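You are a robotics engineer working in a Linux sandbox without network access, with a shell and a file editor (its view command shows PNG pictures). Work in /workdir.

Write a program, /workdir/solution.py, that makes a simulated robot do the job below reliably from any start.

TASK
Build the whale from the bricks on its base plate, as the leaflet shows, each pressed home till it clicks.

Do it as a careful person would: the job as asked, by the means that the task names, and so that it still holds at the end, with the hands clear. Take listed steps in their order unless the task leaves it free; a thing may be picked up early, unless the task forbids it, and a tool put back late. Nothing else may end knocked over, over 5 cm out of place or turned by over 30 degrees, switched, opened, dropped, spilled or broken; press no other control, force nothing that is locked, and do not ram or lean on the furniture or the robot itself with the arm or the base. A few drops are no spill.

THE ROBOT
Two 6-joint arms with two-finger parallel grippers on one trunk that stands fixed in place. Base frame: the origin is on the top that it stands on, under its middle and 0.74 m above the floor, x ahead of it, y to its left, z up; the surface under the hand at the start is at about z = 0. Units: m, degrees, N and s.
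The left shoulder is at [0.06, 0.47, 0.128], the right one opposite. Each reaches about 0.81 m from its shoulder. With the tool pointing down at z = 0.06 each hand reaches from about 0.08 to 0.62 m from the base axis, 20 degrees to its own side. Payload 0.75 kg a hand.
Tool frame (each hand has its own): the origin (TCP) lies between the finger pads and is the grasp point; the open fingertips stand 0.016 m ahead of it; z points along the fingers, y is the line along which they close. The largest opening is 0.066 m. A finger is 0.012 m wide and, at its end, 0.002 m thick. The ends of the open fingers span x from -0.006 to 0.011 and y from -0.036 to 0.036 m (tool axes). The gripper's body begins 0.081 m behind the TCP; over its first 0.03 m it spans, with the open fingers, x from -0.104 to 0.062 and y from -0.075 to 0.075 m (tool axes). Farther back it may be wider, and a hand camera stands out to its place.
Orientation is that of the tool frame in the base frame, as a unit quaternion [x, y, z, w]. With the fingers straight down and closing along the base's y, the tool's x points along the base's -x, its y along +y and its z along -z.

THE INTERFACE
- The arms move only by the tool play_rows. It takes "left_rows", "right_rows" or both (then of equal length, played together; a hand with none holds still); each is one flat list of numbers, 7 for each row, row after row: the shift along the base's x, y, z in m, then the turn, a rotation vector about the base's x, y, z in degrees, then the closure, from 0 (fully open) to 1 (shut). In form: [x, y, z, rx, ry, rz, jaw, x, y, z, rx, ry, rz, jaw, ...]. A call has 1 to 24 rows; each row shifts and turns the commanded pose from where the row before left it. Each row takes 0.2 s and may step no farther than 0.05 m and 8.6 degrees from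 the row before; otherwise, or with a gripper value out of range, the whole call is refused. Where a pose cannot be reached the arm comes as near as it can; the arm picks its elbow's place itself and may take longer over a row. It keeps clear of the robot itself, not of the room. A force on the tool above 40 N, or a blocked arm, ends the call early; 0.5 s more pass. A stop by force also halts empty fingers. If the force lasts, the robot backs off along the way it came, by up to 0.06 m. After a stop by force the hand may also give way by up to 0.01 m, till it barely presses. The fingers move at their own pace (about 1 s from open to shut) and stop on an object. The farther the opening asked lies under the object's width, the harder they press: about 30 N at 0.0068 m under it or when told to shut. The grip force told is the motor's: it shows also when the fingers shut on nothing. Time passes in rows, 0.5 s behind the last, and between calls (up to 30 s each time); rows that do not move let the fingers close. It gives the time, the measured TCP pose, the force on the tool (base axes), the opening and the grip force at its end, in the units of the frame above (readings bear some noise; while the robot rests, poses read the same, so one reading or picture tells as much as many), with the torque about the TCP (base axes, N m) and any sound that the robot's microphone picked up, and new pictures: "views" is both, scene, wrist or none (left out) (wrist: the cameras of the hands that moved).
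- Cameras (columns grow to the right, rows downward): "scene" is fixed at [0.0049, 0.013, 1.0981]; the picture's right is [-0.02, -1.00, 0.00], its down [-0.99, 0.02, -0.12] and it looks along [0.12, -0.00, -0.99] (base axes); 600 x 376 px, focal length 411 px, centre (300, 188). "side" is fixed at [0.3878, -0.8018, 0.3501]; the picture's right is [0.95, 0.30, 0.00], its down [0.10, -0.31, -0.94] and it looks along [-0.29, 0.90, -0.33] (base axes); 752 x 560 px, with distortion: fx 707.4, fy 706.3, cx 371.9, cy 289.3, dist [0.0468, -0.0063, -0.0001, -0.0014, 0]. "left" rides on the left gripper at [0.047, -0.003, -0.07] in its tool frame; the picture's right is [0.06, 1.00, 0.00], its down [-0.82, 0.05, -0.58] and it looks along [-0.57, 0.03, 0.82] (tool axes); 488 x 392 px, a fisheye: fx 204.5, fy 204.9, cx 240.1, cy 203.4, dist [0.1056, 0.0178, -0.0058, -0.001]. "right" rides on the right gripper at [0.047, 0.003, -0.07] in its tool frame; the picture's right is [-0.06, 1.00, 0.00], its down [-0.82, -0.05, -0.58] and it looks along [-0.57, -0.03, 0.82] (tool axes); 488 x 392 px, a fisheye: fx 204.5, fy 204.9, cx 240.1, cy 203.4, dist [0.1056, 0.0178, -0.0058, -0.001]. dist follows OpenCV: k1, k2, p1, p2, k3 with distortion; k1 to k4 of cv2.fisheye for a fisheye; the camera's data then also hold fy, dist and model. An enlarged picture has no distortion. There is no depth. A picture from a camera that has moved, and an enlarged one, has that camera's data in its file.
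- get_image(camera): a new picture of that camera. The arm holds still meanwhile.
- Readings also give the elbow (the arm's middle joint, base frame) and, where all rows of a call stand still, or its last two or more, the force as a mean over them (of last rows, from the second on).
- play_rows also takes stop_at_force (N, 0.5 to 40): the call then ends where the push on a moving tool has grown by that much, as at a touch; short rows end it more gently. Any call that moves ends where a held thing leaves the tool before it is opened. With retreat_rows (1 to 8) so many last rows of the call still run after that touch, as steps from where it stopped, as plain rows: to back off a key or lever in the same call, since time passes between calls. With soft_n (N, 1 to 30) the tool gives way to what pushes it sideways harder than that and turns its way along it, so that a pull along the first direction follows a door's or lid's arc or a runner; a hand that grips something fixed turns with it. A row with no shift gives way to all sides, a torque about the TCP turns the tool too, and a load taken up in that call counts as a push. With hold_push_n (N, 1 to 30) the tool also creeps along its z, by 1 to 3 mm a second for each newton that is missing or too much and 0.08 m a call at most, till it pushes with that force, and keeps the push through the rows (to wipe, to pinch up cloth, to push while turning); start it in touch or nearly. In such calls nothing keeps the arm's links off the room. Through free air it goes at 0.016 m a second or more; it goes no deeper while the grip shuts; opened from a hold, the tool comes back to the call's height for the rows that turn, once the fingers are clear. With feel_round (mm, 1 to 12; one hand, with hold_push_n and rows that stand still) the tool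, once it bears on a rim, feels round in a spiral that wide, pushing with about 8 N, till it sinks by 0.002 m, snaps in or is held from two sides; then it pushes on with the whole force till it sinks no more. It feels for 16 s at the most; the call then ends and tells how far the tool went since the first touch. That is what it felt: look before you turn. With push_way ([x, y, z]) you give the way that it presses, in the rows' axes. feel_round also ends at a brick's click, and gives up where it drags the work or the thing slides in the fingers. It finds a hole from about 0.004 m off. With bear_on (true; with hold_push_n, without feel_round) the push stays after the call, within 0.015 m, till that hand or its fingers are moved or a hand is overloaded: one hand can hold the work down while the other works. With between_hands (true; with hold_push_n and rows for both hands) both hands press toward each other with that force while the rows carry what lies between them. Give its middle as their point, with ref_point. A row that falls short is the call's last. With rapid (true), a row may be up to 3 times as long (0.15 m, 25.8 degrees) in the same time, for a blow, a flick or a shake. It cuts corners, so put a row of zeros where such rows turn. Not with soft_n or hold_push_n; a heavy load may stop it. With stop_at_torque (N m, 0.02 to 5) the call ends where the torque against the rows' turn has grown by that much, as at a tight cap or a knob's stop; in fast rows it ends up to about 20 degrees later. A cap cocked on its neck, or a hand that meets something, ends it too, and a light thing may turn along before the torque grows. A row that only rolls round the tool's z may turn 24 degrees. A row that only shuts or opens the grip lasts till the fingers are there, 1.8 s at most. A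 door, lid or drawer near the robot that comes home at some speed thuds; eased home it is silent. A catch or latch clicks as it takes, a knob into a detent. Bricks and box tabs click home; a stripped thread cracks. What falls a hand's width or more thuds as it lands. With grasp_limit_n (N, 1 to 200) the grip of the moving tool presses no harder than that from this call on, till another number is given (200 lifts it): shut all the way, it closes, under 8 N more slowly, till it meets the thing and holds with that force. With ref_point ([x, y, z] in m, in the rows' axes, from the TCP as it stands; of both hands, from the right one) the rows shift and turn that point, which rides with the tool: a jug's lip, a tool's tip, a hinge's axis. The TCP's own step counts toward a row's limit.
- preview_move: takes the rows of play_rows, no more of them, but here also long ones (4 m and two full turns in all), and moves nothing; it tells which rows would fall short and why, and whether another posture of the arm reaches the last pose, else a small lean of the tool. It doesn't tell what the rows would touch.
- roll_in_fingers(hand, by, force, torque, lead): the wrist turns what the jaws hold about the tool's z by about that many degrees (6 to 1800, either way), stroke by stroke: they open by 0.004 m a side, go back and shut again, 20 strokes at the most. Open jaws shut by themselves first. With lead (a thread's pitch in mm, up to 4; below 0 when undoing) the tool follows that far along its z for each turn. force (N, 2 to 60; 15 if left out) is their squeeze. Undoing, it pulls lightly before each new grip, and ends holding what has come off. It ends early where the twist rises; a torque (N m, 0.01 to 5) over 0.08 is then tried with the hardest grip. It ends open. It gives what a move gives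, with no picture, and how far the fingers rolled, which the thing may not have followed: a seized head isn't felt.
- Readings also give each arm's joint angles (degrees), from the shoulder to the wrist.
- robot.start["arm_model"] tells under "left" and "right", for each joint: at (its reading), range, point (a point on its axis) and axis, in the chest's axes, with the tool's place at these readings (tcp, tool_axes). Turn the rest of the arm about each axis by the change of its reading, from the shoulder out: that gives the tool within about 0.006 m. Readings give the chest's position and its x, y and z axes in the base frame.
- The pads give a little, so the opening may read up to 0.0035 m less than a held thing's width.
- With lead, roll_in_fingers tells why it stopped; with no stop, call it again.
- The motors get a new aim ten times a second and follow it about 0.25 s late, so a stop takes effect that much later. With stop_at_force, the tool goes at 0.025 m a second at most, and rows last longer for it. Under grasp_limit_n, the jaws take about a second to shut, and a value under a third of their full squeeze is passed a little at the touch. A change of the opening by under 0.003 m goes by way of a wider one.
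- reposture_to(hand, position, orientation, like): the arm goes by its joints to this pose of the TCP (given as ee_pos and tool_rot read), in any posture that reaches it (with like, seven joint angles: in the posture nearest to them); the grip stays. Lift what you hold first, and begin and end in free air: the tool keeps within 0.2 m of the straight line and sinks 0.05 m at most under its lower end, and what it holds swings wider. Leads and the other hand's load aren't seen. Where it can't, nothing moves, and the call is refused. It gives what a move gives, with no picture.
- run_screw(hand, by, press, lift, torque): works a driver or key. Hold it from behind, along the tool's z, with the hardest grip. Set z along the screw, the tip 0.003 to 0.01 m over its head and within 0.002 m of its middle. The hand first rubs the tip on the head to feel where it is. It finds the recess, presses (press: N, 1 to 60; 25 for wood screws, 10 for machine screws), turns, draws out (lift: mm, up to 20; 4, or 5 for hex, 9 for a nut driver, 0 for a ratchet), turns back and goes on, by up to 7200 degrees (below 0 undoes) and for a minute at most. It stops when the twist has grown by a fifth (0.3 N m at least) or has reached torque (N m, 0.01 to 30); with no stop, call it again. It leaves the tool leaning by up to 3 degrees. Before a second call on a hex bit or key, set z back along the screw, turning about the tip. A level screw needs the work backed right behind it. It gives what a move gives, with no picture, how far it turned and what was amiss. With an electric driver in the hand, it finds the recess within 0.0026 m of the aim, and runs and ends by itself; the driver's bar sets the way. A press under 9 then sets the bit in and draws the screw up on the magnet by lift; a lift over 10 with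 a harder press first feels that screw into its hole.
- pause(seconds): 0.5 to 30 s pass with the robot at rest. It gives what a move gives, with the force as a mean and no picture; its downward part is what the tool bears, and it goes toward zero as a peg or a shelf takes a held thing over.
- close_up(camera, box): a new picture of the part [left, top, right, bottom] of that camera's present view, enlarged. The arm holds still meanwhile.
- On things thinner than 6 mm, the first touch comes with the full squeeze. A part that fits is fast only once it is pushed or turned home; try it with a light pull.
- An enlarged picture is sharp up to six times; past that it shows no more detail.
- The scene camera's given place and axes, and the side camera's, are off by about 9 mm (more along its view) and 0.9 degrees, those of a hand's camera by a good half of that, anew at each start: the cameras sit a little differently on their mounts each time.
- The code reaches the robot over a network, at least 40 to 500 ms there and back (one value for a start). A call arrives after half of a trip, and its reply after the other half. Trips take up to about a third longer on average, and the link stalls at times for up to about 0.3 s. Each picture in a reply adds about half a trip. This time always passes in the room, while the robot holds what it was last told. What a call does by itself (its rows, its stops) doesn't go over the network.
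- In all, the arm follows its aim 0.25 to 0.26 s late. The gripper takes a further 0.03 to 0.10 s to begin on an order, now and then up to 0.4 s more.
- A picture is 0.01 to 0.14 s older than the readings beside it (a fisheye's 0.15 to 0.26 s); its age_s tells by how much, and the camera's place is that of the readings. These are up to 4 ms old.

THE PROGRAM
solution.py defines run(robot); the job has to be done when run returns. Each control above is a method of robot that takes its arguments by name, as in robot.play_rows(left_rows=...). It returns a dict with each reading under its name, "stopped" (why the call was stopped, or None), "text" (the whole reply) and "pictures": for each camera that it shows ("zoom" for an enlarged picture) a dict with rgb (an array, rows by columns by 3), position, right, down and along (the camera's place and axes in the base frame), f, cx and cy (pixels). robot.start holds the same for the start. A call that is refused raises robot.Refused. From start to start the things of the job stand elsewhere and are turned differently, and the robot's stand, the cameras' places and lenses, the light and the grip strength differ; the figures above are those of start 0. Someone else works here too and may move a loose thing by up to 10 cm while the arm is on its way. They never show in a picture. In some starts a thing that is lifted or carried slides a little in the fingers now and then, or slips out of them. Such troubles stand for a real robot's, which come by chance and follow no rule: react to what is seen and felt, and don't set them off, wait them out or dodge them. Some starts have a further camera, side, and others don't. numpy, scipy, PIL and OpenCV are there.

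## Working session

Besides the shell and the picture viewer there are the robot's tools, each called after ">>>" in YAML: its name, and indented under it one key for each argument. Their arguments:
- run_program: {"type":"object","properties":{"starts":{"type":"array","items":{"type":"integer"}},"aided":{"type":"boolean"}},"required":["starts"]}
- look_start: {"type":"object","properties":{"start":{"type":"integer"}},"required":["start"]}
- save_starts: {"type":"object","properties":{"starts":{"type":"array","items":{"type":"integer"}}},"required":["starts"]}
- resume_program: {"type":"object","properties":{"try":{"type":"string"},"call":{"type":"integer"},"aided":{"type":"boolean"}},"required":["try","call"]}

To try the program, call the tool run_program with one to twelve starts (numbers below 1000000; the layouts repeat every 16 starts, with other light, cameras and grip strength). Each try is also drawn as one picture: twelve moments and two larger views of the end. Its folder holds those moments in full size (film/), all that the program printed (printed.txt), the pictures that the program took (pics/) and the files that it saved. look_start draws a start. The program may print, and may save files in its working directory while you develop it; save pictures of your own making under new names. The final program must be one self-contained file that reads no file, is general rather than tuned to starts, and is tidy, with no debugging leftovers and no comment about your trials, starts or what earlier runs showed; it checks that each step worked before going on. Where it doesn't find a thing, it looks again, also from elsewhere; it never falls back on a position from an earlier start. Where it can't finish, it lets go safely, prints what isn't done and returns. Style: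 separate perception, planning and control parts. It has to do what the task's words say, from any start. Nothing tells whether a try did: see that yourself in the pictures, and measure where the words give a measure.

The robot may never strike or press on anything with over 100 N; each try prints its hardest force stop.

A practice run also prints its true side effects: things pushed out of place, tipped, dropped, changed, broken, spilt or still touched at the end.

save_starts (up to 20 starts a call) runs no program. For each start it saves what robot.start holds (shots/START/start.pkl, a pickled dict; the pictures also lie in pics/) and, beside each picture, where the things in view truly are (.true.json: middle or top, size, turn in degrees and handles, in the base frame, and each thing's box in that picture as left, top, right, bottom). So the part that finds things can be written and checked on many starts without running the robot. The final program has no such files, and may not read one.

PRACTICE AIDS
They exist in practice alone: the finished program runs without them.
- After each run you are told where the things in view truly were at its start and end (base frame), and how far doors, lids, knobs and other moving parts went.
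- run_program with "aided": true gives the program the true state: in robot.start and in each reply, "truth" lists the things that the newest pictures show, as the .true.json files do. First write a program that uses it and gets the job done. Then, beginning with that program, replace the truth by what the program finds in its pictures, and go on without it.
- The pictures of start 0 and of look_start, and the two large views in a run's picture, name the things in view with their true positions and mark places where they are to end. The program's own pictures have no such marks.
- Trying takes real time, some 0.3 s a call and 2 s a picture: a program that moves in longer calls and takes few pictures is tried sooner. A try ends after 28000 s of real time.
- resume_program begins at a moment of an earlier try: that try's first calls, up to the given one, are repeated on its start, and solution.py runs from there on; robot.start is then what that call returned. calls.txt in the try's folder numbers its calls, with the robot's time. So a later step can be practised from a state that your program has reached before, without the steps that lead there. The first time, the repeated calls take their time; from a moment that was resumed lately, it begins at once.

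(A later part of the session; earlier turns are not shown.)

```bash
cd /workdir && ls -la . src && wc -l src/*.py && cat src/a_geometry.py src/b_fit.py
```

```text
.:
total 136
drwxr-xr-x  8 agent agent  4096 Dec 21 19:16 .
drwxr-xr-x 22 root  root   4096 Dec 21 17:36 ..
-rw-r--r--  1 agent agent  2396 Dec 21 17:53 base0.py
-rw-r--r--  1 agent agent  2380 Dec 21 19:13 dev.py
-rw-r--r--  1 agent agent  4642 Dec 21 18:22 exp1.py
-rw-r--r--  1 agent agent  1241 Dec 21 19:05 exp1b.py
-rw-r--r--  1 agent agent  1146 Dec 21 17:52 kin0.py
drwxr-xr-x  2 agent agent  4096 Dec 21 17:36 pics
-rw-r--r--  1 agent agent   979 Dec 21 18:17 plot.py
drwxr-xr-x 39 agent agent  4096 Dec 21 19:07 runs
drwxr-xr-x 18 agent agent  4096 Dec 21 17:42 shots
-rw-r--r--  1 agent agent 36450 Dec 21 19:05 solution.py
drwxr-xr-x  2 agent agent  4096 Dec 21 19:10 src
drwxr-xr-x  3 agent agent  4096 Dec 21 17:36 start0
-rw-r--r--  1 agent agent  1240 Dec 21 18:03 t1.py
-rw-r--r--  1 agent agent  1123 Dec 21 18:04 t2.py
-rw-r--r--  1 agent agent   494 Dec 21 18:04 t3.py
-rw-r--r--  1 agent agent  1540 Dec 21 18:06 t4.py
-rw-r--r--  1 agent agent   865 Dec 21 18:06 t5.py
-rw-r--r--  1 agent agent  3041 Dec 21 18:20 t6.py
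-rw-r--r--  1 agent agent   253 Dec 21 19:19 t7.py
-rw-r--r--  1 agent agent  1367 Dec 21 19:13 t8.py
-rw-r--r--  1 agent agent  1269 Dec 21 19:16 t9.py
drwxr-xr-x  2 agent agent  4096 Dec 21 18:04 v

src:
total 60
drwxr-xr-x 2 agent agent  4096 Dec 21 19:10 .
drwxr-xr-x 8 agent agent  4096 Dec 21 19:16 ..
-rw-r--r-- 1 agent agent 11231 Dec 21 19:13 a_geometry.py
-rw-r--r-- 1 agent agent  9346 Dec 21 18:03 b_fit.py
-rw-r--r-- 1 agent agent  7942 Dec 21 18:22 c_hand.py
-rw-r--r-- 1 agent agent 11438 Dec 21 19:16 d_scan.py
-rw-r--r-- 1 agent agent  4992 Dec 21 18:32 e_arm.py
  280 src/a_geometry.py
  180 src/b_fit.py
  163 src/c_hand.py
  213 src/d_scan.py
  105 src/e_arm.py
  941 total
import copy
import itertools

import cv2
import numpy as np
from scipy.spatial.transform import Rotation

# =============================================================================
# Geometry: poses are 4x4 matrices, lengths are metres, angles are radians
# =============================================================================

MM = 1e-3
DEG = np.pi / 180


def unit(v):
    v = np.asarray(v, float)
    return v / np.maximum(np.linalg.norm(v, axis=-1, keepdims=True), 1e-12)


def wrap(angle, period=2 * np.pi):
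    return (angle + period / 2) % period - period / 2


def rot(vector):
    return cv2.Rodrigues(np.asarray(vector, float))[0]


def rotvec(matrix):
    return Rotation.from_matrix(matrix).as_rotvec()


def pose(position=(0, 0, 0), rotation=None):
    out = np.eye(4)
    out[:3, 3] = position
    if rotation is not None:
        out[:3, :3] = rotation
    return out


def flat_pose(x, y, z, yaw=0.0):
    return pose((x, y, z), rot((0, 0, yaw)))


def inverse(p):
    return pose(-p[:3, :3].T @ p[:3, 3], p[:3, :3].T)


def apply(p, points):
    return np.asarray(points, float) @ p[:3, :3].T + p[:3, 3]


def yaw_of(p):
    return np.arctan2(p[1, 0], p[0, 0])


def tilt_of(p):
    return np.arccos(np.clip(p[2, 2], -1, 1))


def nudged(p, step):
    """The pose shifted by step[:3] and turned about its own origin by step[3:] (outer axes)."""
    return pose(p[:3, 3] + step[:3], rot(step[3:]) @ p[:3, :3])


def difference(a, b):
    """The step that nudges pose b onto pose a."""
    return np.r_[a[:3, 3] - b[:3, 3], rotvec(a[:3, :3] @ b[:3, :3].T)]


# =============================================================================
# The parts
# =============================================================================

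PITCH = 16 * MM
BRICK_H = 19.2 * MM
PLATE_H = 6.4 * MM
STUD_H = 4.2 * MM
STUD_R = 4.8 * MM
HOLE_R = 2.9 * MM
SLOPE_LIP = 7.0 * MM
SEAM = 0.25 * MM


class Shape:
    """A part's form. Origin: middle of its foot; x: its length; a slope falls towards +x."""

    def __init__(self, columns, rows, height, form="box"):
        self.columns, self.rows, self.height, self.form = columns, rows, height, form
        self.half = np.array([columns, rows]) * PITCH / 2 - SEAM
        self.symmetry = 2 * np.pi if form == "slope" else np.pi / 2 if columns == rows else np.pi
        self.studs = PITCH * np.array([(i - (columns - 1) / 2, j - (rows - 1) / 2)
                                       for i in range(1 if form == "slope" else columns)
                                       for j in range(rows)])
        a, b = self.half
        if form == "round":
            angles = np.arange(24) * np.pi / 12
            ring = a * np.c_[np.cos(angles), np.sin(angles)]
            self.outline = ring
            self.corners = np.r_[np.c_[ring, np.zeros(24)], np.c_[ring, np.full(24, height)]]
            self.planes = np.r_[np.c_[ring / a, np.zeros(24), np.full(24, a)],
                                [[0, 0, 1, height], [0, 0, -1, 0]]]
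            self.lines = []
            return
        section = [(-a, 0), (a, 0), (a, height), (-a, height)]
        if form == "slope":
            section[2:3] = [(a, SLOPE_LIP), (0, height)]
        n = len(section)
        self.outline = np.array([(-a, -b), (a, -b), (a, b), (-a, b)])
        self.corners = np.array([(x, y, z) for y in (-b, b) for x, z in section])
        planes, self.lines = [], []
        for k in range(n):
            p, q = self.corners[k], self.corners[(k + 1) % n]
            normal = unit((q[2] - p[2], 0, p[0] - q[0]))
            planes.append(np.r_[normal, normal @ p])
            across = np.array([0, 2 * b, 0])
            self.lines += [(p, q, k, n), (p + across, q + across, k, n + 1), (p, p + across, k, (k - 1) % n)]
        self.planes = np.array(planes + [(0, -1, 0, b), (0, 1, 0, b)])

    def edges(self, eye, spacing, with_studs=True):
        """Points on the edges that face the eye, their tangents and their kind (0 body, 1 hole, 2 stud)."""
        points, tangents, kinds = [], [], []

        def add(p, t, kind):
            points.append(p)
            tangents.append(np.broadcast_to(t, p.shape))
            kinds.append(np.full(len(p), kind))

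        facing = self.planes[:, :3] @ eye > self.planes[:, 3]
        for p, q, one, other in self.lines:
            if facing[one] or facing[other]:
                count = max(2, int(np.linalg.norm(q - p) / spacing))
                add(p + ((np.arange(count) + 0.5) / count)[:, None] * (q - p), unit(q - p), 0)
        if self.form == "round":
            radial, along = circle(int(2 * np.pi * self.half[0] / spacing))
            near = radial @ eye > self.half[0]
            for level, seen in ((self.height, near | facing[-2]), (0, near | facing[-1])):
                add(radial[seen] * self.half[0] + (0, 0, level), along[seen], 0)
        if with_studs and eye[2] > self.height + STUD_H:
            radial, along = circle(max(10, int(2 * np.pi * HOLE_R / spacing)))
            centres = np.c_[self.studs, np.full(len(self.studs), self.height)]
            near = (unit((eye - centres) * (1, 1, 0)) @ radial.T).ravel()
            centres = np.repeat(centres, len(radial), 0)
            radial, along = (np.tile(v, (len(self.studs), 1)) for v in (radial, along))
            add(centres + radial * HOLE_R + (0, 0, STUD_H), along, 1)
            add((centres + radial * STUD_R)[near > 0.1], along[near > 0.1], 2)
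            add((centres + radial * (STUD_R - 0.1 * MM) + (0, 0, STUD_H - 0.4 * MM))[near < -0.1],
                along[near < -0.1], 2)
        return np.concatenate(points), np.concatenate(tangents), np.concatenate(kinds)

    def hides(self, eye, points, margin=-0.2 * MM):
        """Which of the points this part, grown by the margin, hides from the eye."""
        hidden = convex_hides(self.planes, eye, points, margin)
        top = self.height + STUD_H + margin
        low = np.flatnonzero(~hidden & (points[:, 2] < top - 0.3 * MM))
        if len(low) and eye[2] > top:
            p = points[low]
            slant = (eye - p)[:, :2] / (eye[2] - p[:, 2:])
            start = p[:, :2] + slant * np.maximum(self.height - p[:, 2:], 0)
            run = p[:, :2] + slant * (top - p[:, 2:]) - start
            offset = self.studs[None] - start[:, None]
            share = np.clip((offset * run[:, None]).sum(2) / ((run ** 2).sum(1)[:, None] + 1e-12), 0, 1)
            gap = ((offset - share[..., None] * run[:, None]) ** 2).sum(2)
            hidden[low] = gap.min(1) < (STUD_R + margin) ** 2
        return hidden


def circle(count):
    angles = (np.arange(count) + 0.5) * 2 * np.pi / count
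    c, s, zero = np.cos(angles), np.sin(angles), np.zeros(count)
    return np.c_[c, s, zero], np.c_[-s, c, zero]


def convex_hides(planes, eye, points, margin):
    """Which sight lines from the points to the eye cross the solid planes[:, :3] @ p <= planes[:, 3]."""
    room = planes[:, 3] + margin - points @ planes[:, :3].T
    rate = (eye - points) @ planes[:, :3].T
    share = room / np.where(np.abs(rate) < 1e-12, 1e-12, rate)
    enter = np.where(rate < 0, share, 0).max(1)
    leave = np.where(rate >= 0, share, 1).min(1)
    return np.maximum(enter, 0) < np.minimum(leave, 1)


class Body:
    """Parts that are fixed to each other: a list of (shape, pose in the body's frame)."""

    def __init__(self, members, with_studs=True):
        self.members, self.with_studs = list(members), with_studs

    def outline(self):
        """The same body, matched by its faces' edges alone: these do not repeat as the studs do."""
        return Body(self.members, False)

    def hides(self, eye, points, margin=-0.2 * MM):
        hidden = np.zeros(len(points), bool)
        for shape, place in self.members:
            back = inverse(place)
            hidden[~hidden] = shape.hides(apply(back, eye), apply(back, points[~hidden]), margin)
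        return hidden

    def edges(self, eye, spacing):
        found = []
        for shape, place in self.members:
            p, t, kind = shape.edges(apply(inverse(place), eye), spacing, self.with_studs)
            found.append((apply(place, p), t @ place[:3, :3].T, kind))
        points, tangents, kinds = (np.concatenate(x) for x in zip(*found))
        seen = ~self.hides(eye, points + unit(eye - points) * 0.1 * MM)
        return points[seen], tangents[seen], kinds[seen]

    def corners(self):
        return np.concatenate([apply(place, shape.corners) for shape, place in self.members])


def single(shape):
    return Body([(shape, np.eye(4))])


class Board:
    """The building board: a shallow tray with a rim. Origin: middle of its foot; x: its length."""

    HALF = np.array([400 * MM, 135 * MM])
    FLOOR, RIM_TOP, RIM_WIDTH = 8 * MM, 14 * MM, 5 * MM
    SIGNS = np.array([(-1, -1), (1, -1), (1, 1), (-1, 1)])

    def corners(self):
        return np.c_[self.SIGNS * self.HALF, np.full(4, self.RIM_TOP)]

    def edges(self, eye, spacing):
        points, tangents = [], []
        for inset in (0, self.RIM_WIDTH):
            ring = np.c_[self.SIGNS * (self.HALF - inset), np.full(4, self.RIM_TOP)]
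            for p, q in zip(ring, np.roll(ring, 1, 0)):
                points.append(np.linspace(p, q, int(np.linalg.norm(q - p) / spacing)))
                tangents.append(np.broadcast_to(unit(q - p), points[-1].shape))
        points = np.concatenate(points)
        return points, np.concatenate(tangents), np.zeros(len(points), int)


class Kind:
    """A sort of part."""

    def __init__(self, colour, name, shape):
        self.colour, self.name, self.shape, self.body = colour, colour + " " + name, shape, single(shape)


BASE_PLATE = Kind("green", "base plate", Shape(10, 6, PLATE_H))
WHITE_2X3 = Kind("white", "2x3 brick", Shape(3, 2, BRICK_H))
WHITE_2X4 = Kind("white", "2x4 brick", Shape(4, 2, BRICK_H))
GREY_2X6 = Kind("grey", "2x6 plate", Shape(6, 2, PLATE_H))
GREY_2X4 = Kind("grey", "2x4 plate", Shape(4, 2, PLATE_H))
WHITE_ROUND = Kind("white", "round plate", Shape(2, 2, PLATE_H, "round"))
RED_2X2 = Kind("red", "2x2 plate", Shape(2, 2, PLATE_H))
BLUE_PLATE = Kind("blue", "2x4 plate", Shape(4, 2, PLATE_H))
BLUE_2X4 = Kind("blue", "2x4 brick", Shape(4, 2, BRICK_H))
BLUE_2X2 = Kind("blue", "2x2 brick", Shape(2, 2, BRICK_H))
BLUE_SLOPE = Kind("blue", "sloped brick", Shape(2, 2, BRICK_H, "slope"))
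BLUE_ROUND = Kind("light blue", "round brick", Shape(2, 2, BRICK_H, "round"))


class Step:
    """A part and its seat on the base plate: its middle's column, the plates' heights under it, its turn."""

    def __init__(self, kind, column, level, turn=0):
        self.kind = kind
        self.seat = flat_pose((column - 4.5) * PITCH, 0, level * PLATE_H, turn * DEG)


# The whale in the leaflet's order. Every part is centred across the base plate; the tail is at column 1.
LEAFLET = [
    Step(WHITE_2X4, 6.5, 1), Step(WHITE_2X3, 3.0, 1),
    Step(GREY_2X6, 5.5, 4, 90),
    Step(BLUE_PLATE, 2.5, 4), Step(RED_2X2, 7.5, 4),
    Step(BLUE_2X4, 6.5, 5),
    Step(BLUE_SLOPE, 3.5, 5, 180), Step(BLUE_2X2, 1.5, 5),
    Step(GREY_2X4, 1.5, 8, 90),
    Step(BLUE_SLOPE, 7.5, 8),
    Step(BLUE_ROUND, 5.5, 8),
    Step(WHITE_ROUND, 5.5, 11),
]
LOOSE_KINDS = list(dict.fromkeys(step.kind for step in LEAFLET))


# =============================================================================
# Perception: pictures and the fit of a known form to their edges
# =============================================================================

class Picture:
    """A picture with its camera. `frame` is the camera's pose (right, down, along) in the base frame."""

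    def __init__(self, data):
        self.rgb = np.ascontiguousarray(data["rgb"])
        self.frame = pose(data["position"], Rotation.from_matrix(
            np.c_[data["right"], data["down"], data["along"]]).as_matrix())
        self.focal = np.array([data["f"], data.get("fy", data["f"])], float)
        self.centre = np.array([data["cx"], data["cy"]], float) - PIXEL_CENTRE
        self.size = np.array(self.rgb.shape[1::-1])
        self.model, self.dist = data.get("model"), data.get("dist")
        self._gradients = {}

    def project(self, points):
        """Pixels of points given in the camera's frame."""
        points = np.asarray(points, float)
        xy, z = points[..., :2], points[..., 2:]
        if self.model == "fisheye":
            radius = np.maximum(np.linalg.norm(xy, axis=-1, keepdims=True), 1e-9)
            angle = np.minimum(np.arctan2(radius, z), 1.5)
            flat = xy / radius * angle * np.polyval([*self.dist[::-1], 1], angle ** 2)
        else:
            flat = xy / np.maximum(z, 1e-3)
            if self.model == "radial":
                square = np.minimum((flat ** 2).sum(-1, keepdims=True), 2)
                flat = flat * (1 + self.dist[0] * square + self.dist[1] * square ** 2)
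        return flat * self.focal + self.centre

    def contains(self, pixels, border=2):
        return ((pixels >= border) & (pixels <= self.size - 1 - border)).all(-1)

    def gradients(self, blur):
        """Gradients along x and y of the three colours, on a scale where shade and light count alike."""
        if blur not in self._gradients:
            tone = np.log(cv2.GaussianBlur(self.rgb.astype(np.float32), (0, 0), blur) + 12)
            self._gradients[blur] = [cv2.Sobel(tone, cv2.CV_32F, *d, scale=blur / 8) for d in ((1, 0), (0, 1))]
        return self._gradients[blur]


PIXEL_CENTRE = 0.5
WEAK_EDGE = 0.025


def sample(image, pixels):
    pixels = np.asarray(pixels, np.float32)
    return cv2.remap(image, pixels[..., 0], pixels[..., 1], cv2.INTER_LINEAR, borderMode=cv2.BORDER_REPLICATE)


class Fit:
    """Where a body lies in a camera's frame, and how well its edges bear that out."""

    def __init__(self, place, score=0.0, count=0, information=None, kind_scores=(0, 0, 0)):
        self.pose, self.score, self.count = place, score, count
        self.information, self.kind_scores = information, kind_scores


def visible_edges(picture, body, place, hidden, spacing):
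    points, tangents, kinds = body.edges(inverse(place)[:3, 3], spacing)
    seen = apply(place, points)
    keep = picture.contains(picture.project(seen), 3)
    if hidden is not None:
        keep[keep] = ~hidden(seen[keep])
    return points[keep], tangents[keep], kinds[keep]


def edge_candidates(picture, pixels, normals, reach, blur):
    """Along each normal: the offsets of the picture's edges and how much each one counts."""
    steps = np.arange(-np.ceil(reach) - 1, np.ceil(reach) + 1.01, 0.5 if reach < 5 else 1.0)
    grid = pixels[:, None] + steps[:, None] * normals[:, None]
    gx, gy = (sample(g, grid) for g in picture.gradients(blur))
    nx, ny = normals[:, None, :1].astype(np.float32), normals[:, None, 1:].astype(np.float32)
    across = np.sqrt(((gx * nx + gy * ny) ** 2).sum(2))
    along = np.sqrt(((gx * ny - gy * nx) ** 2).sum(2))
    left, middle, right = across[:, :-2], across[:, 1:-1], across[:, 2:]
    peak = (middle > left) & (middle >= right)
    shift = 0.5 * (left - right) / np.minimum(left + right - 2 * middle, -1e-9)
    clean = np.maximum(middle - 1.5 * along[:, 1:-1], 0)
    strength = np.where(peak, clean ** 2 / (clean ** 2 + WEAK_EDGE ** 2), 0)
    strength *= np.sqrt(middle / (across.max(1, keepdims=True) + 1e-9))
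    return steps[1:-1] + np.clip(shift, -1, 1) * (steps[1] - steps[0]), strength


def fit_edges(picture, body, place, spread, hidden=None, prior=None, widths=(1.2, 0.6, 0.3, 0.15), spacing=1.2):
    """Pull the body's pose (camera frame) onto the picture's edges, searching ever narrower (widths in mm).

    `spread` is the 6x6 information of the prior pose; `hidden` tells which points other things cover.
    """
    prior = place if prior is None else prior
    scale = picture.focal[0] / np.linalg.norm(place[:3, 3]) * MM
    for width in widths:
        sigma = max(width * scale, 0.6)
        points, tangents, kinds = visible_edges(picture, body, place, hidden, spacing * MM)
        if len(points) < 20:
            return Fit(place)
        seen = apply(place, points)
        pixels = picture.project(seen)
        normals = unit(picture.project(seen + 1e-4 * tangents @ place[:3, :3].T) - pixels) @ [[0, 1], [-1, 0]]
        offsets, strength = edge_candidates(picture, pixels, normals, 3 * sigma, 1.0 if sigma < 2.5 else 1.5)
        slope = np.stack([((picture.project(seen + 1e-5 * axis) - pixels) * normals).sum(1) / 1e-5
                          for axis in np.eye(3)], 1)
        jacobian = np.c_[slope, np.cross(seen - place[:3, 3], slope)]
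        moved, away = np.zeros(6), difference(place, prior)
        for _ in range(10):
            miss = offsets - (jacobian @ moved)[:, None]
            match = strength * np.exp(-0.5 * (miss / sigma) ** 2)
            share = match / (match.sum(1, keepdims=True) + 0.25)
            weight = 1 / (2.0 * sigma) ** 2
            information = weight * (jacobian.T * share.sum(1)) @ jacobian
            moved += np.linalg.solve(information + spread,
                                     weight * jacobian.T @ (share * miss).sum(1) - spread @ (away + moved))
        place = nudged(place, moved)
    best = match.max(1)
    kind_scores = [best[kinds == k].mean() if (kinds == k).any() else 0.0 for k in range(3)]
    return Fit(place, best.mean(), len(best), information, kind_scores)


def information_of(shift, turn, axes=np.eye(3)):
    """Information matrix of a pose known within `shift` and `turn` along and about the given axes."""
    out = np.zeros((6, 6))
    out[:3, :3] = (axes / np.broadcast_to(shift, 3) ** 2) @ axes.T
    out[3:, 3:] = (axes / np.broadcast_to(turn, 3) ** 2) @ axes.T
    return out


def direction_field(image):
    """Edge directions of a picture as a two-channel field, alike for either polarity."""
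    tone = np.log(cv2.GaussianBlur(image.astype(np.float32), (0, 0), 0.8) + 12)
    gx, gy = (cv2.Sobel(tone, cv2.CV_32F, *d, scale=1 / 8) for d in ((1, 0), (0, 1)))
    xx, yy, xy = (gx * gx).sum(2), (gy * gy).sum(2), (gx * gy).sum(2)
    norm = xx + yy + (2 * WEAK_EDGE) ** 2
    return np.dstack([(xx - yy) / norm, 2 * xy / norm])


def search_edges(picture, body, place, level, reach, yaws, lifts=(0.0,), hidden=None, cell=0.6 * MM, keep=3):
    """Best poses of the body, slid up to `reach` in its plane, turned by `yaws` and raised by `lifts`.

    The picture is laid out on the plane `level` above the body's foot and matched with the body's edges.
    """
    eye = inverse(place)[:3, 3]
    radius = 1.1 * np.linalg.norm(body.corners()[:, :2], axis=1).max() + 8 * MM
    inner, slide = int(radius / cell), int(reach / cell)
    axis = np.arange(-inner - slide, inner + slide + 1) * cell
    ground = apply(place, np.dstack([*np.meshgrid(axis, axis), np.full((len(axis),) * 2, level)]))
    pixels = picture.project(ground)
    scale = picture.focal[0] / np.linalg.norm(place[:3, 3]) * cell
    source = cv2.GaussianBlur(picture.rgb, (0, 0), 0.35 * scale) if scale > 1.5 else picture.rgb
    field = direction_field(sample(source, pixels))
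    valid = picture.contains(pixels)
    if hidden is not None:
        coarse = ground[::3, ::3]
        covered = hidden(coarse.reshape(-1, 3)).reshape(coarse.shape[:2])
        valid &= ~np.repeat(np.repeat(covered, 3, 0), 3, 1)[:len(axis), :len(axis)]
    field = cv2.GaussianBlur(field * valid[..., None], (0, 0), 0.7)
    found = []
    for yaw in yaws:
        turn = flat_pose(0, 0, 0, yaw)
        points, tangents, _ = body.edges(apply(inverse(turn), eye), 1.5 * cell)
        for lift in lifts:
            raised = unit(eye) * lift
            a, b = (apply(turn, p) + raised - eye for p in (points, points + 1e-4 * tangents))
            a, b = (eye[:2] + v[:, :2] * (level - eye[2]) / v[:, 2:] for v in (a, b))
            t = unit(b - a)
            index = np.clip(np.round(a / cell).astype(int) + inner, 0, 2 * inner)
            template = np.zeros((2 * inner + 1, 2 * inner + 1, 2), np.float32)
            np.add.at(template, (index[:, 1], index[:, 0]),
                      np.c_[t[:, 1] ** 2 - t[:, 0] ** 2, -2 * t[:, 0] * t[:, 1]] / len(a))
            scores = cv2.matchTemplate(field, template, cv2.TM_CCORR)
            for _ in range(min(keep, 2)):
                _, score, _, at = cv2.minMaxLoc(scores)
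                shift = np.r_[(np.array(at) - slide) * cell, 0] * (1 - raised[2] / (eye[2] - level))
                found.append((score, place @ pose(shift + raised) @ turn))
                cv2.circle(scores, at, int(4 * MM / cell), -1.0, -1)
    found.sort(key=lambda item: -item[0])
    return found[:keep]
```

```bash
cd /workdir && cat src/c_hand.py src/d_scan.py
```

```text
# =============================================================================
# Perception: the robot's own fingers, and where its hands truly are
# =============================================================================

OPEN_WIDTH = 66 * MM
TIP_AHEAD = 16 * MM
TIP_HALF = 4.9 * MM
TIP_THICK = 1.8 * MM
TAPER_FAR, TAPER_NEAR, TAPER_IN, TAPER_OUT = 0.363, 0.2, 0.102, 0.445


class Fingers:
    """The two tapered fingers at one opening. Origin: between their tips; axes: the tool's."""

    def __init__(self, opening):
        self.gap = opening / 2

    def edges(self, eye, spacing):
        near, far = np.array([TIP_HALF, self.gap, 0]), np.array([-TIP_HALF, self.gap, 0])
        outer = near + (0, TIP_THICK, 0)
        lines = [(near, far), (far, far + 30 * MM * np.array([-TAPER_FAR, TAPER_IN, -1])),
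                 (outer, outer + 20 * MM * np.array([TAPER_NEAR, TAPER_OUT, -1]))]
        lines += [(p * (1, -1, 1), q * (1, -1, 1)) for p, q in lines]
        share = np.linspace(0.1, 0.9, 24)[:, None]
        points = np.concatenate([p + share * (q - p) for p, q in lines])
        tangents = np.repeat([unit(q - p) for p, q in lines], len(share), 0)
        return points, tangents, np.zeros(len(points), int)

    def hides(self, eye, points, margin=0.5 * MM):
        planes = np.array([(0, 0, 1, 0), (0, -1, -TAPER_IN, -self.gap), (0, 1, TAPER_OUT, self.gap + TIP_THICK),
                           (-1, 0, TAPER_FAR, TIP_HALF), (1, 0, TAPER_NEAR, TIP_HALF)], float)
        return (convex_hides(planes, eye, points, margin)
                | convex_hides(planes * (1, -1, 1, 1), eye, points, margin))


def cover(*things):
    """A test of which points (camera frame) are hidden by any of the (body, pose in camera frame, margin)."""
    def hidden(points):
        out = np.zeros(len(points), bool)
        for body, place, margin in things:
            back = inverse(place)
            out[~out] = body.hides(back[:3, 3], apply(back, points[~out]), margin)
        return out
    return hidden


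def find_fingertips(pictures, expected):
    """Pose of the fingertips in a hand camera's frame, from (picture, opening) pairs, and the fit's score."""
    picture, opening = pictures[-1]
    points, tangents, _ = Fingers(opening).edges(None, None)
    starts = []
    for shift in itertools.product(np.arange(-16, 17, 1.0), np.arange(-16, 17, 1.0), (-10, -5, 0, 5, 10)):
        starts.append(np.array(shift) * MM)
    starts = np.array(starts)
    total = np.zeros(len(starts))
    for picture, opening in pictures:
        points, tangents, _ = (v[::3] for v in Fingers(opening).edges(None, None))
        seen = apply(expected, points)
        normals = unit(picture.project(seen + 1e-4 * tangents @ expected[:3, :3].T)
                       - picture.project(seen)) @ [[0, 1], [-1, 0]]
        pixels = picture.project(seen + starts[:, None])
        gx, gy = (sample(g.sum(2), pixels) for g in picture.gradients(3.0))
        total += np.minimum(np.abs(gx * normals[:, 0] + gy * normals[:, 1]), 0.6).mean(1)
    place = pose(starts[total.argmax()]) @ expected
    loose = information_of(8 * MM, 0.4 * DEG)
    for widths in ((1.5, 0.8), (0.5, 0.3), (0.2,)):
        fits = [fit_edges(picture, Fingers(opening), place, loose, widths=widths) for picture, opening in pictures]
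        fits = [f for f in fits if f.information is not None]
        turned = np.r_[np.zeros(3), difference(expected, place)[3:]]
        step = np.linalg.solve(loose + sum(f.information for f in fits),
                               loose @ turned + sum(f.information @ difference(f.pose, place) for f in fits))
        place = nudged(place, step)
    return place, np.mean([f.score for f in fits])


class Chain:
    """An arm's kinematics as the robot reports them; the end of the chain lies between the fingertips."""

    JOINTS = [0, 1, 3, 4, 5, 6]

    def __init__(self, start, side):
        model = start["arm_model"][side]
        chest = pose(start["chest position"], Rotation.from_matrix(np.array(start["chest axes"]).T).as_matrix())
        self.home = np.array(model["at"])[self.JOINTS] * DEG
        self.limits = np.array(model["range"])[self.JOINTS] * DEG
        self.points = apply(chest, np.array(model["point"])[self.JOINTS])
        self.axes = unit(np.array(model["axis"])[self.JOINTS] @ chest[:3, :3].T)
        self.tool = chest @ pose(model["tcp"], Rotation.from_matrix(np.array(model["tool_axes"]).T).as_matrix())
        self.shoulder = self.points[1]

    def forward(self, joints):
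        """The fingertips' pose and its Jacobian."""
        carried, axes, points = np.eye(4), [], []
        for axis, point, angle in zip(self.axes, self.points, joints - self.home):
            axes.append(carried[:3, :3] @ axis)
            points.append(apply(carried, point))
            turn = rot(axis * angle)
            carried = carried @ pose(point - turn @ point, turn)
        tips = carried @ self.tool @ TCP_TO_TIPS
        return tips, np.r_[np.cross(axes, tips[:3, 3] - points).T, np.transpose(axes)]

    def solve(self, target, joints):
        """Joint angles near the given ones that bring the fingertips to the target, and the distance left."""
        joints = np.array(joints, float)
        for _ in range(40):
            tips, jacobian = self.forward(joints)
            miss = difference(target, tips)
            if np.abs(miss).max() < 1e-6:
                break
            step = np.linalg.solve(jacobian.T @ jacobian + 1e-5 * np.eye(6), jacobian.T @ miss)
            joints += step * min(1.0, 0.4 / np.abs(step).max())
        return joints, np.linalg.norm(miss[:3])


TCP_TO_TIPS = pose((0, 0, TIP_AHEAD))


class Calibration:
    """Offsets of an arm's joint readings, learnt from its camera's looks at things that lie flat."""

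    OFFSET_SPREAD = np.array([0.7, 0.7, 1.0, 3.0, 3.0, 3.0]) * DEG
    LOOK_SPREAD = np.array([1 * MM, 1 * MM, 1.5 * MM, 0.5 * DEG, 0.5 * DEG, 0.7 * DEG])

    def __init__(self, chain):
        self.chain = chain
        self.offsets = np.zeros(6)
        self.tracks = {}

    def add(self, track, joints, seen, floor=None):
        """A thing was seen at `seen` from the fingertips; looks of one track show it at one place."""
        self.tracks.setdefault(track, []).append((joints, seen, floor))
        for _ in range(2):
            self._improve()

    def _improve(self):
        normal = np.diag(self.OFFSET_SPREAD ** -2)
        pull = -normal @ self.offsets
        for looks in list(self.tracks.values())[-30:]:
            rows, misses, anchor = [], [], None
            for joints, seen, floor in looks[-4:]:
                tips, jacobian = self.chain.forward(joints + self.offsets)
                thing = tips @ seen
                if anchor is None:
                    anchor = flat_pose(*thing[:2, 3], thing[2, 3] if floor is None else floor, yaw_of(thing))
                jacobian[:3] += np.cross(jacobian[3:].T, thing[:3, 3] - tips[:3, 3]).T
                free = np.eye(6)[:, [0, 1, 5] if floor is not None else [0, 1, 2, 5]]
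                miss = difference(anchor, thing)
                miss[5] = wrap(miss[5], np.pi / 2)
                weight = 1 / self.LOOK_SPREAD
                rows.append((jacobian * weight[:, None], free * weight[:, None]))
                misses.append(miss * weight)
            width = min(free.shape[1] for _, free in rows)
            if any(free.shape[1] != width for _, free in rows):
                continue
            jacobian, free = (np.concatenate(x) for x in zip(*rows))
            keep = np.eye(len(free)) - free @ np.linalg.pinv(free)
            jacobian, miss = keep @ jacobian, keep @ np.concatenate(misses)
            trust = 1 / (1 + (miss / 3) ** 2) if len(self.tracks) > 2 else np.ones(len(miss))
            normal += (jacobian.T * trust) @ jacobian
            pull += (jacobian.T * trust) @ miss
        self.offsets = self.offsets + np.linalg.solve(normal, pull)


# =============================================================================
# Perception: finding the board, the base plate and the loose parts in a picture
# =============================================================================

WORK_AREA = np.array([[-0.08, -0.62], [0.56, 0.66]])
GROUND_LEVEL = 15 * MM
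LEAST_PATCH = 300 * MM ** 2


# Colours as log(red/green), log(blue/green) and log brightness, each relative to the wood and the board.
# Every colour runs from how it looks in shade to how it looks in glare.
COLOURS = {
    "white": [(-0.15, 0.25, 0.15), (-0.13, 0.25, 0.7)],
    "grey": [(-0.2, 0.3, -0.5), (-0.2, 0.3, -0.1), (-0.17, 0.3, 0.1)],
    "red": [(1.3, 0.25, -0.9), (0.65, 0.25, -0.3), (0.1, 0.22, 0.4)],
    "blue": [(-1.3, 1.2, -1.3), (-0.7, 1.0, -0.6), (-0.4, 0.8, -0.25), (-0.25, 0.48, 0.1)],
    "light blue": [(-0.8, 0.65, -0.3), (-0.5, 0.5, 0.1), (-0.32, 0.4, 0.45)],
}
COLOUR_SPREAD = np.array([0.1, 0.1, 0.25])


def colour_distance(tints, colour):
    stops = np.array(COLOURS[colour])
    track = np.concatenate([np.linspace(p, q, 6) for p, q in zip(stops, stops[1:])])
    return np.linalg.norm((np.asarray(tints)[..., None, :] - track) / COLOUR_SPREAD, axis=-1).min(-1)


class Ground:
    """A picture laid out on the table's plane, with its cells sorted into bare, green and other."""

    CELL = 1.25 * MM

    def __init__(self, picture, hidden=None, area=WORK_AREA):
        self.picture, self.eye = picture, picture.frame[:3, 3]
        x, y = (np.arange(low, high, self.CELL) for low, high in np.transpose(area))
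        self.points = np.dstack([*np.meshgrid(x, y), np.full((len(y), len(x)), GROUND_LEVEL)])
        seen = apply(inverse(picture.frame), self.points)
        pixels = picture.project(seen)
        self.visible = picture.contains(pixels) & (seen[..., 2] > 0)
        if hidden is not None:
            coarse = self.visible[::3, ::3].copy()
            coarse[coarse] = ~hidden(seen[::3, ::3][coarse])
            self.visible &= np.repeat(np.repeat(coarse, 3, 0), 3, 1)[:len(y), :len(x)]
        tone = np.log(cv2.GaussianBlur(sample(picture.rgb, pixels).astype(np.float32), (0, 0), 1.0) + 6)
        tints = np.dstack([tone[..., 0] - tone[..., 1], tone[..., 2] - tone[..., 1], tone.mean(2)])
        tan = self.visible & (np.abs(tints[..., 0] - 0.22) < 0.25) & (np.abs(tints[..., 1] + 0.42) < 0.28)
        self.tints = tints - (np.median(tints[tan], 0) if tan.any() else (0.13, -0.3, 4.7))
        red, blue, light = np.moveaxis(self.tints, 2, 0)
        self.green = self.visible & (red < -0.17) & (blue < -0.1)
        self.other = self.visible & (((blue - 0.5 * red > 0.15) & (light > -0.7))
                                     | (blue - red > 0.95) | ((red > 0.2) & (blue > 0.08)))
        self.bare = self.visible & ~self.other & (blue - 0.5 * red < 0.15) & (light > -1.2)

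    def around(self, patch, margin=40):
        """The piece of the ground round a patch, and the patch in it."""
        x, y, width, height = cv2.boundingRect(patch.astype(np.uint8))
        window = np.s_[max(y - margin, 0):y + height + margin, max(x - margin, 0):x + width + margin]
        piece = copy.copy(self)
        for name in ("points", "visible", "tints", "green", "other", "bare"):
            setattr(piece, name, getattr(self, name)[window])
        return piece, patch[window]

    def cells(self, points):
        """Where points (base frame) appear on the plane, as columns and rows."""
        rays = points - self.eye
        flat = self.eye[:2] + rays[..., :2] * (GROUND_LEVEL - self.eye[2]) / rays[..., 2:]
        return (flat - self.points[0, 0, :2]) / self.CELL

    def silhouette(self, body, place):
        corners = apply(place, body.corners())
        hull = cv2.convexHull(np.round(self.cells(np.r_[corners, corners + (0, 0, STUD_H / 2)])).astype(np.int32))
        return cv2.fillConvexPoly(np.zeros(self.visible.shape, np.uint8), hull, 1) > 0

    def patches(self, mask):
        """The connected pieces of a mask, without specks and threads."""
        mask = (mask & self.visible).astype(np.uint8)
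        mask = cv2.morphologyEx(mask, cv2.MORPH_CLOSE, np.ones((3, 3), np.uint8))
        mask = cv2.morphologyEx(mask, cv2.MORPH_OPEN, np.ones((7, 7), np.uint8))
        count, labels, stats, _ = cv2.connectedComponentsWithStats(mask)
        return [labels == k for k in range(1, count) if stats[k, cv2.CC_STAT_AREA] * self.CELL ** 2 > LEAST_PATCH]

    def middle(self, patch, height):
        """The point at that height which is seen in the middle of the patch."""
        ray = self.points[patch].mean(0) - self.eye
        return self.eye + ray * (height - self.eye[2]) / ray[2]


def fit_standing(picture, body, place, level, reach, yaws, hidden=None, lifts=(0.0,), cell=0.8 * MM,
                 height_spread=3 * MM, keep=2):
    """Best fit of a body that stands upright near `place` (base frame). The fit's pose is in the camera's frame."""
    start = inverse(picture.frame) @ place
    spread = information_of((10 * MM, 10 * MM, height_spread), (1.5 * DEG, 1.5 * DEG, 10 * DEG), start[:3, :3])
    found = search_edges(picture, body, start, level, reach, yaws, lifts, hidden, cell, keep)
    return max((fit_edges(picture, body, p, spread, hidden) for _, p in found), key=lambda fit: fit.score)


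def upright(place, z=None):
    return flat_pose(place[0, 3], place[1, 3], place[2, 3] if z is None else z, yaw_of(place))


def find_board(picture):
    """The board's pose, with its y pointing away from the robot, and the score of the match."""
    place = flat_pose(*WORK_AREA.mean(0), 0, -np.pi / 2)
    for cell, reach, turn, step in ((4 * MM, 0.2, 30, 1.0), (1.2 * MM, 0.012, 1.2, 0.2)):
        score, found = search_edges(picture, Board(), inverse(picture.frame) @ place, Board.RIM_TOP, reach,
                                    np.arange(-turn, turn + step / 2, step) * DEG, cell=cell, keep=1)[0]
        place = picture.frame @ found
    return place, score


def floor_at(board, point):
    inside = (np.abs(apply(inverse(board), point)[:2]) < Board.HALF).all()
    return Board.FLOOR if inside else 0.0


def fit_assembly(picture, body, place, reach, yaws, hidden=None, lifts=(0.0,)):
    """Fit of the base plate with all that is on it. Its score leans on the outline, which tells the right stud."""
    start = inverse(picture.frame) @ place
    spread = information_of((10 * MM, 10 * MM, 5 * MM), (2 * DEG, 2 * DEG, 10 * DEG), start[:3, :3])
    fits = []
    for _, found in search_edges(picture, body.outline(), start, PLATE_H, reach, yaws, lifts, hidden, 1.2 * MM):
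        if all(np.linalg.norm(difference(found, fit.pose)[:2]) > 4 * MM for fit in fits):
            fit = fit_edges(picture, body, found, spread, hidden, widths=(1.5, 0.7, 0.3), spacing=1.8)
            fit.score = (fit.score + fit.kind_scores[0]) / 2
            fits.append(fit)
    return max(fits, key=lambda fit: fit.score)


def find_assembly(ground, body, hidden=None):
    """Look for the base plate wherever the picture is green."""
    green = cv2.morphologyEx(ground.green.astype(np.uint8), cv2.MORPH_CLOSE, np.ones((41, 41), np.uint8))
    best = Fit(np.eye(4))
    for patch in sorted(ground.patches(green > 0), key=np.sum)[-2:]:
        if patch.sum() * ground.CELL ** 2 < 0.3 * 4 * np.prod(BASE_PLATE.shape.half):
            continue
        middle, sides, angle = cv2.minAreaRect(ground.points[patch][:, :2].astype(np.float32))
        yaw = (angle + 90 * (sides[0] < sides[1])) * DEG
        for turn in (0, np.pi)[:len(body.members)]:
            fit = fit_assembly(ground.picture, body, flat_pose(*middle, Board.FLOOR, yaw + turn), 25 * MM,
                               np.arange(-6, 7, 2) * DEG, hidden)
            best = max(best, fit, key=lambda item: item.score)
    return best


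def grown(mask, cells):
    return cv2.dilate(mask.astype(np.uint8), np.ones((2 * cells + 1,) * 2, np.uint8)) > 0


class Sighting:
    """A loose part as it was seen: for each kind that it may be, a score and a pose."""

    SURE = 1.1

    def __init__(self, middle, tint, guesses, whole):
        self.tint, self.guesses, self.whole = tint, guesses, whole
        self.kind = max(guesses, key=lambda kind: guesses[kind][0], default=None)
        self.score, self.pose = guesses[self.kind] if guesses else (0.0, pose(middle))
        self.known = self.score > self.SURE

    def doubt(self, kind):
        """How unlikely it is that this is a part of the given kind."""
        if self.known and self.whole:
            return self.score - self.guesses.get(kind, (0.0,))[0]
        return 0.15 + 0.1 * colour_distance(self.tint, kind.colour)


def identify(ground, patch, board, hidden):
    """Try every kind of part on a patch; a score sums how well edges, silhouette, studs and colour agree."""
    whole = ground.visible[grown(patch, 3)].mean() > 0.97
    floor = floor_at(board, ground.middle(patch, GROUND_LEVEL))
    alike = {colour: (colour_distance(ground.tints[patch][::7], colour) < 3).mean() for colour in COLOURS}
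    guesses = {}
    for kind in LOOSE_KINDS:
        shape = kind.shape
        place = pose(np.r_[ground.middle(patch, floor + 0.6 * shape.height)[:2], floor])
        share = patch.sum() / max(ground.silhouette(kind.body, place).sum(), 1)
        if share * alike[kind.colour] < (0.3 if whole else 0.15) or share < (0.55 if whole else 0.3):
            continue
        yaws = np.arange(0, shape.symmetry - 1e-3, min(12 * DEG, 3.5 * MM / shape.half[0]))
        reach = 8 * MM if whole and share < 1.4 else 35 * MM
        fit = fit_standing(ground.picture, kind.body, place, shape.height, reach, yaws, hidden)
        place = ground.picture.frame @ fit.pose
        outline = ground.silhouette(kind.body, place) & ground.visible
        both = outline & patch
        if both.any():
            off_colour = colour_distance(np.median(ground.tints[both], 0), kind.colour)
            overlap = 0.6 * both.sum() / (outline | patch).sum() + 0.4 * both.sum() / outline.sum()
            studs = 0.08 * len(shape.studs) * (fit.kind_scores[1] - 0.35)
            guesses[kind] = (fit.score + overlap + studs - 0.03 * min(off_colour, 4) ** 2, upright(place))
    return Sighting(ground.middle(patch, GROUND_LEVEL), np.median(ground.tints[patch], 0), guesses, whole)


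def find_parts(ground, board, hidden=None, wanted=lambda point: True):
    """Sightings of the loose parts in the picture; a patch that fits no kind counts only if it lies by itself."""
    sightings = []
    patches = [ground.around(patch) for patch in ground.patches(ground.other)]
    while patches:
        piece, patch = patches.pop()
        middle = piece.middle(patch, GROUND_LEVEL)
        border = grown(patch, 6) & ~grown(patch, 2) & piece.visible
        apart = piece.bare[border].sum() / max(border.sum(), 1)
        behind = apply(inverse(board), middle)[1] > Board.HALF[1] + 10 * MM
        if patch.sum() * piece.CELL ** 2 > 0.009 or behind or apart < 0.55 or not wanted(middle):
            continue
        sighting = identify(piece, patch, board, hidden)
        if sighting.known:
            taken = grown(piece.silhouette(sighting.kind.body, sighting.pose), 4)
            patches += [(piece, rest) for rest in piece.patches(patch & ~taken)]
        if sighting.known or (apart > 0.9 and middle[0] > WORK_AREA[0, 0] + 0.03 and patch.sum() * piece.CELL ** 2 < 0.005):
            sightings.append(sighting)
    return sightings
```

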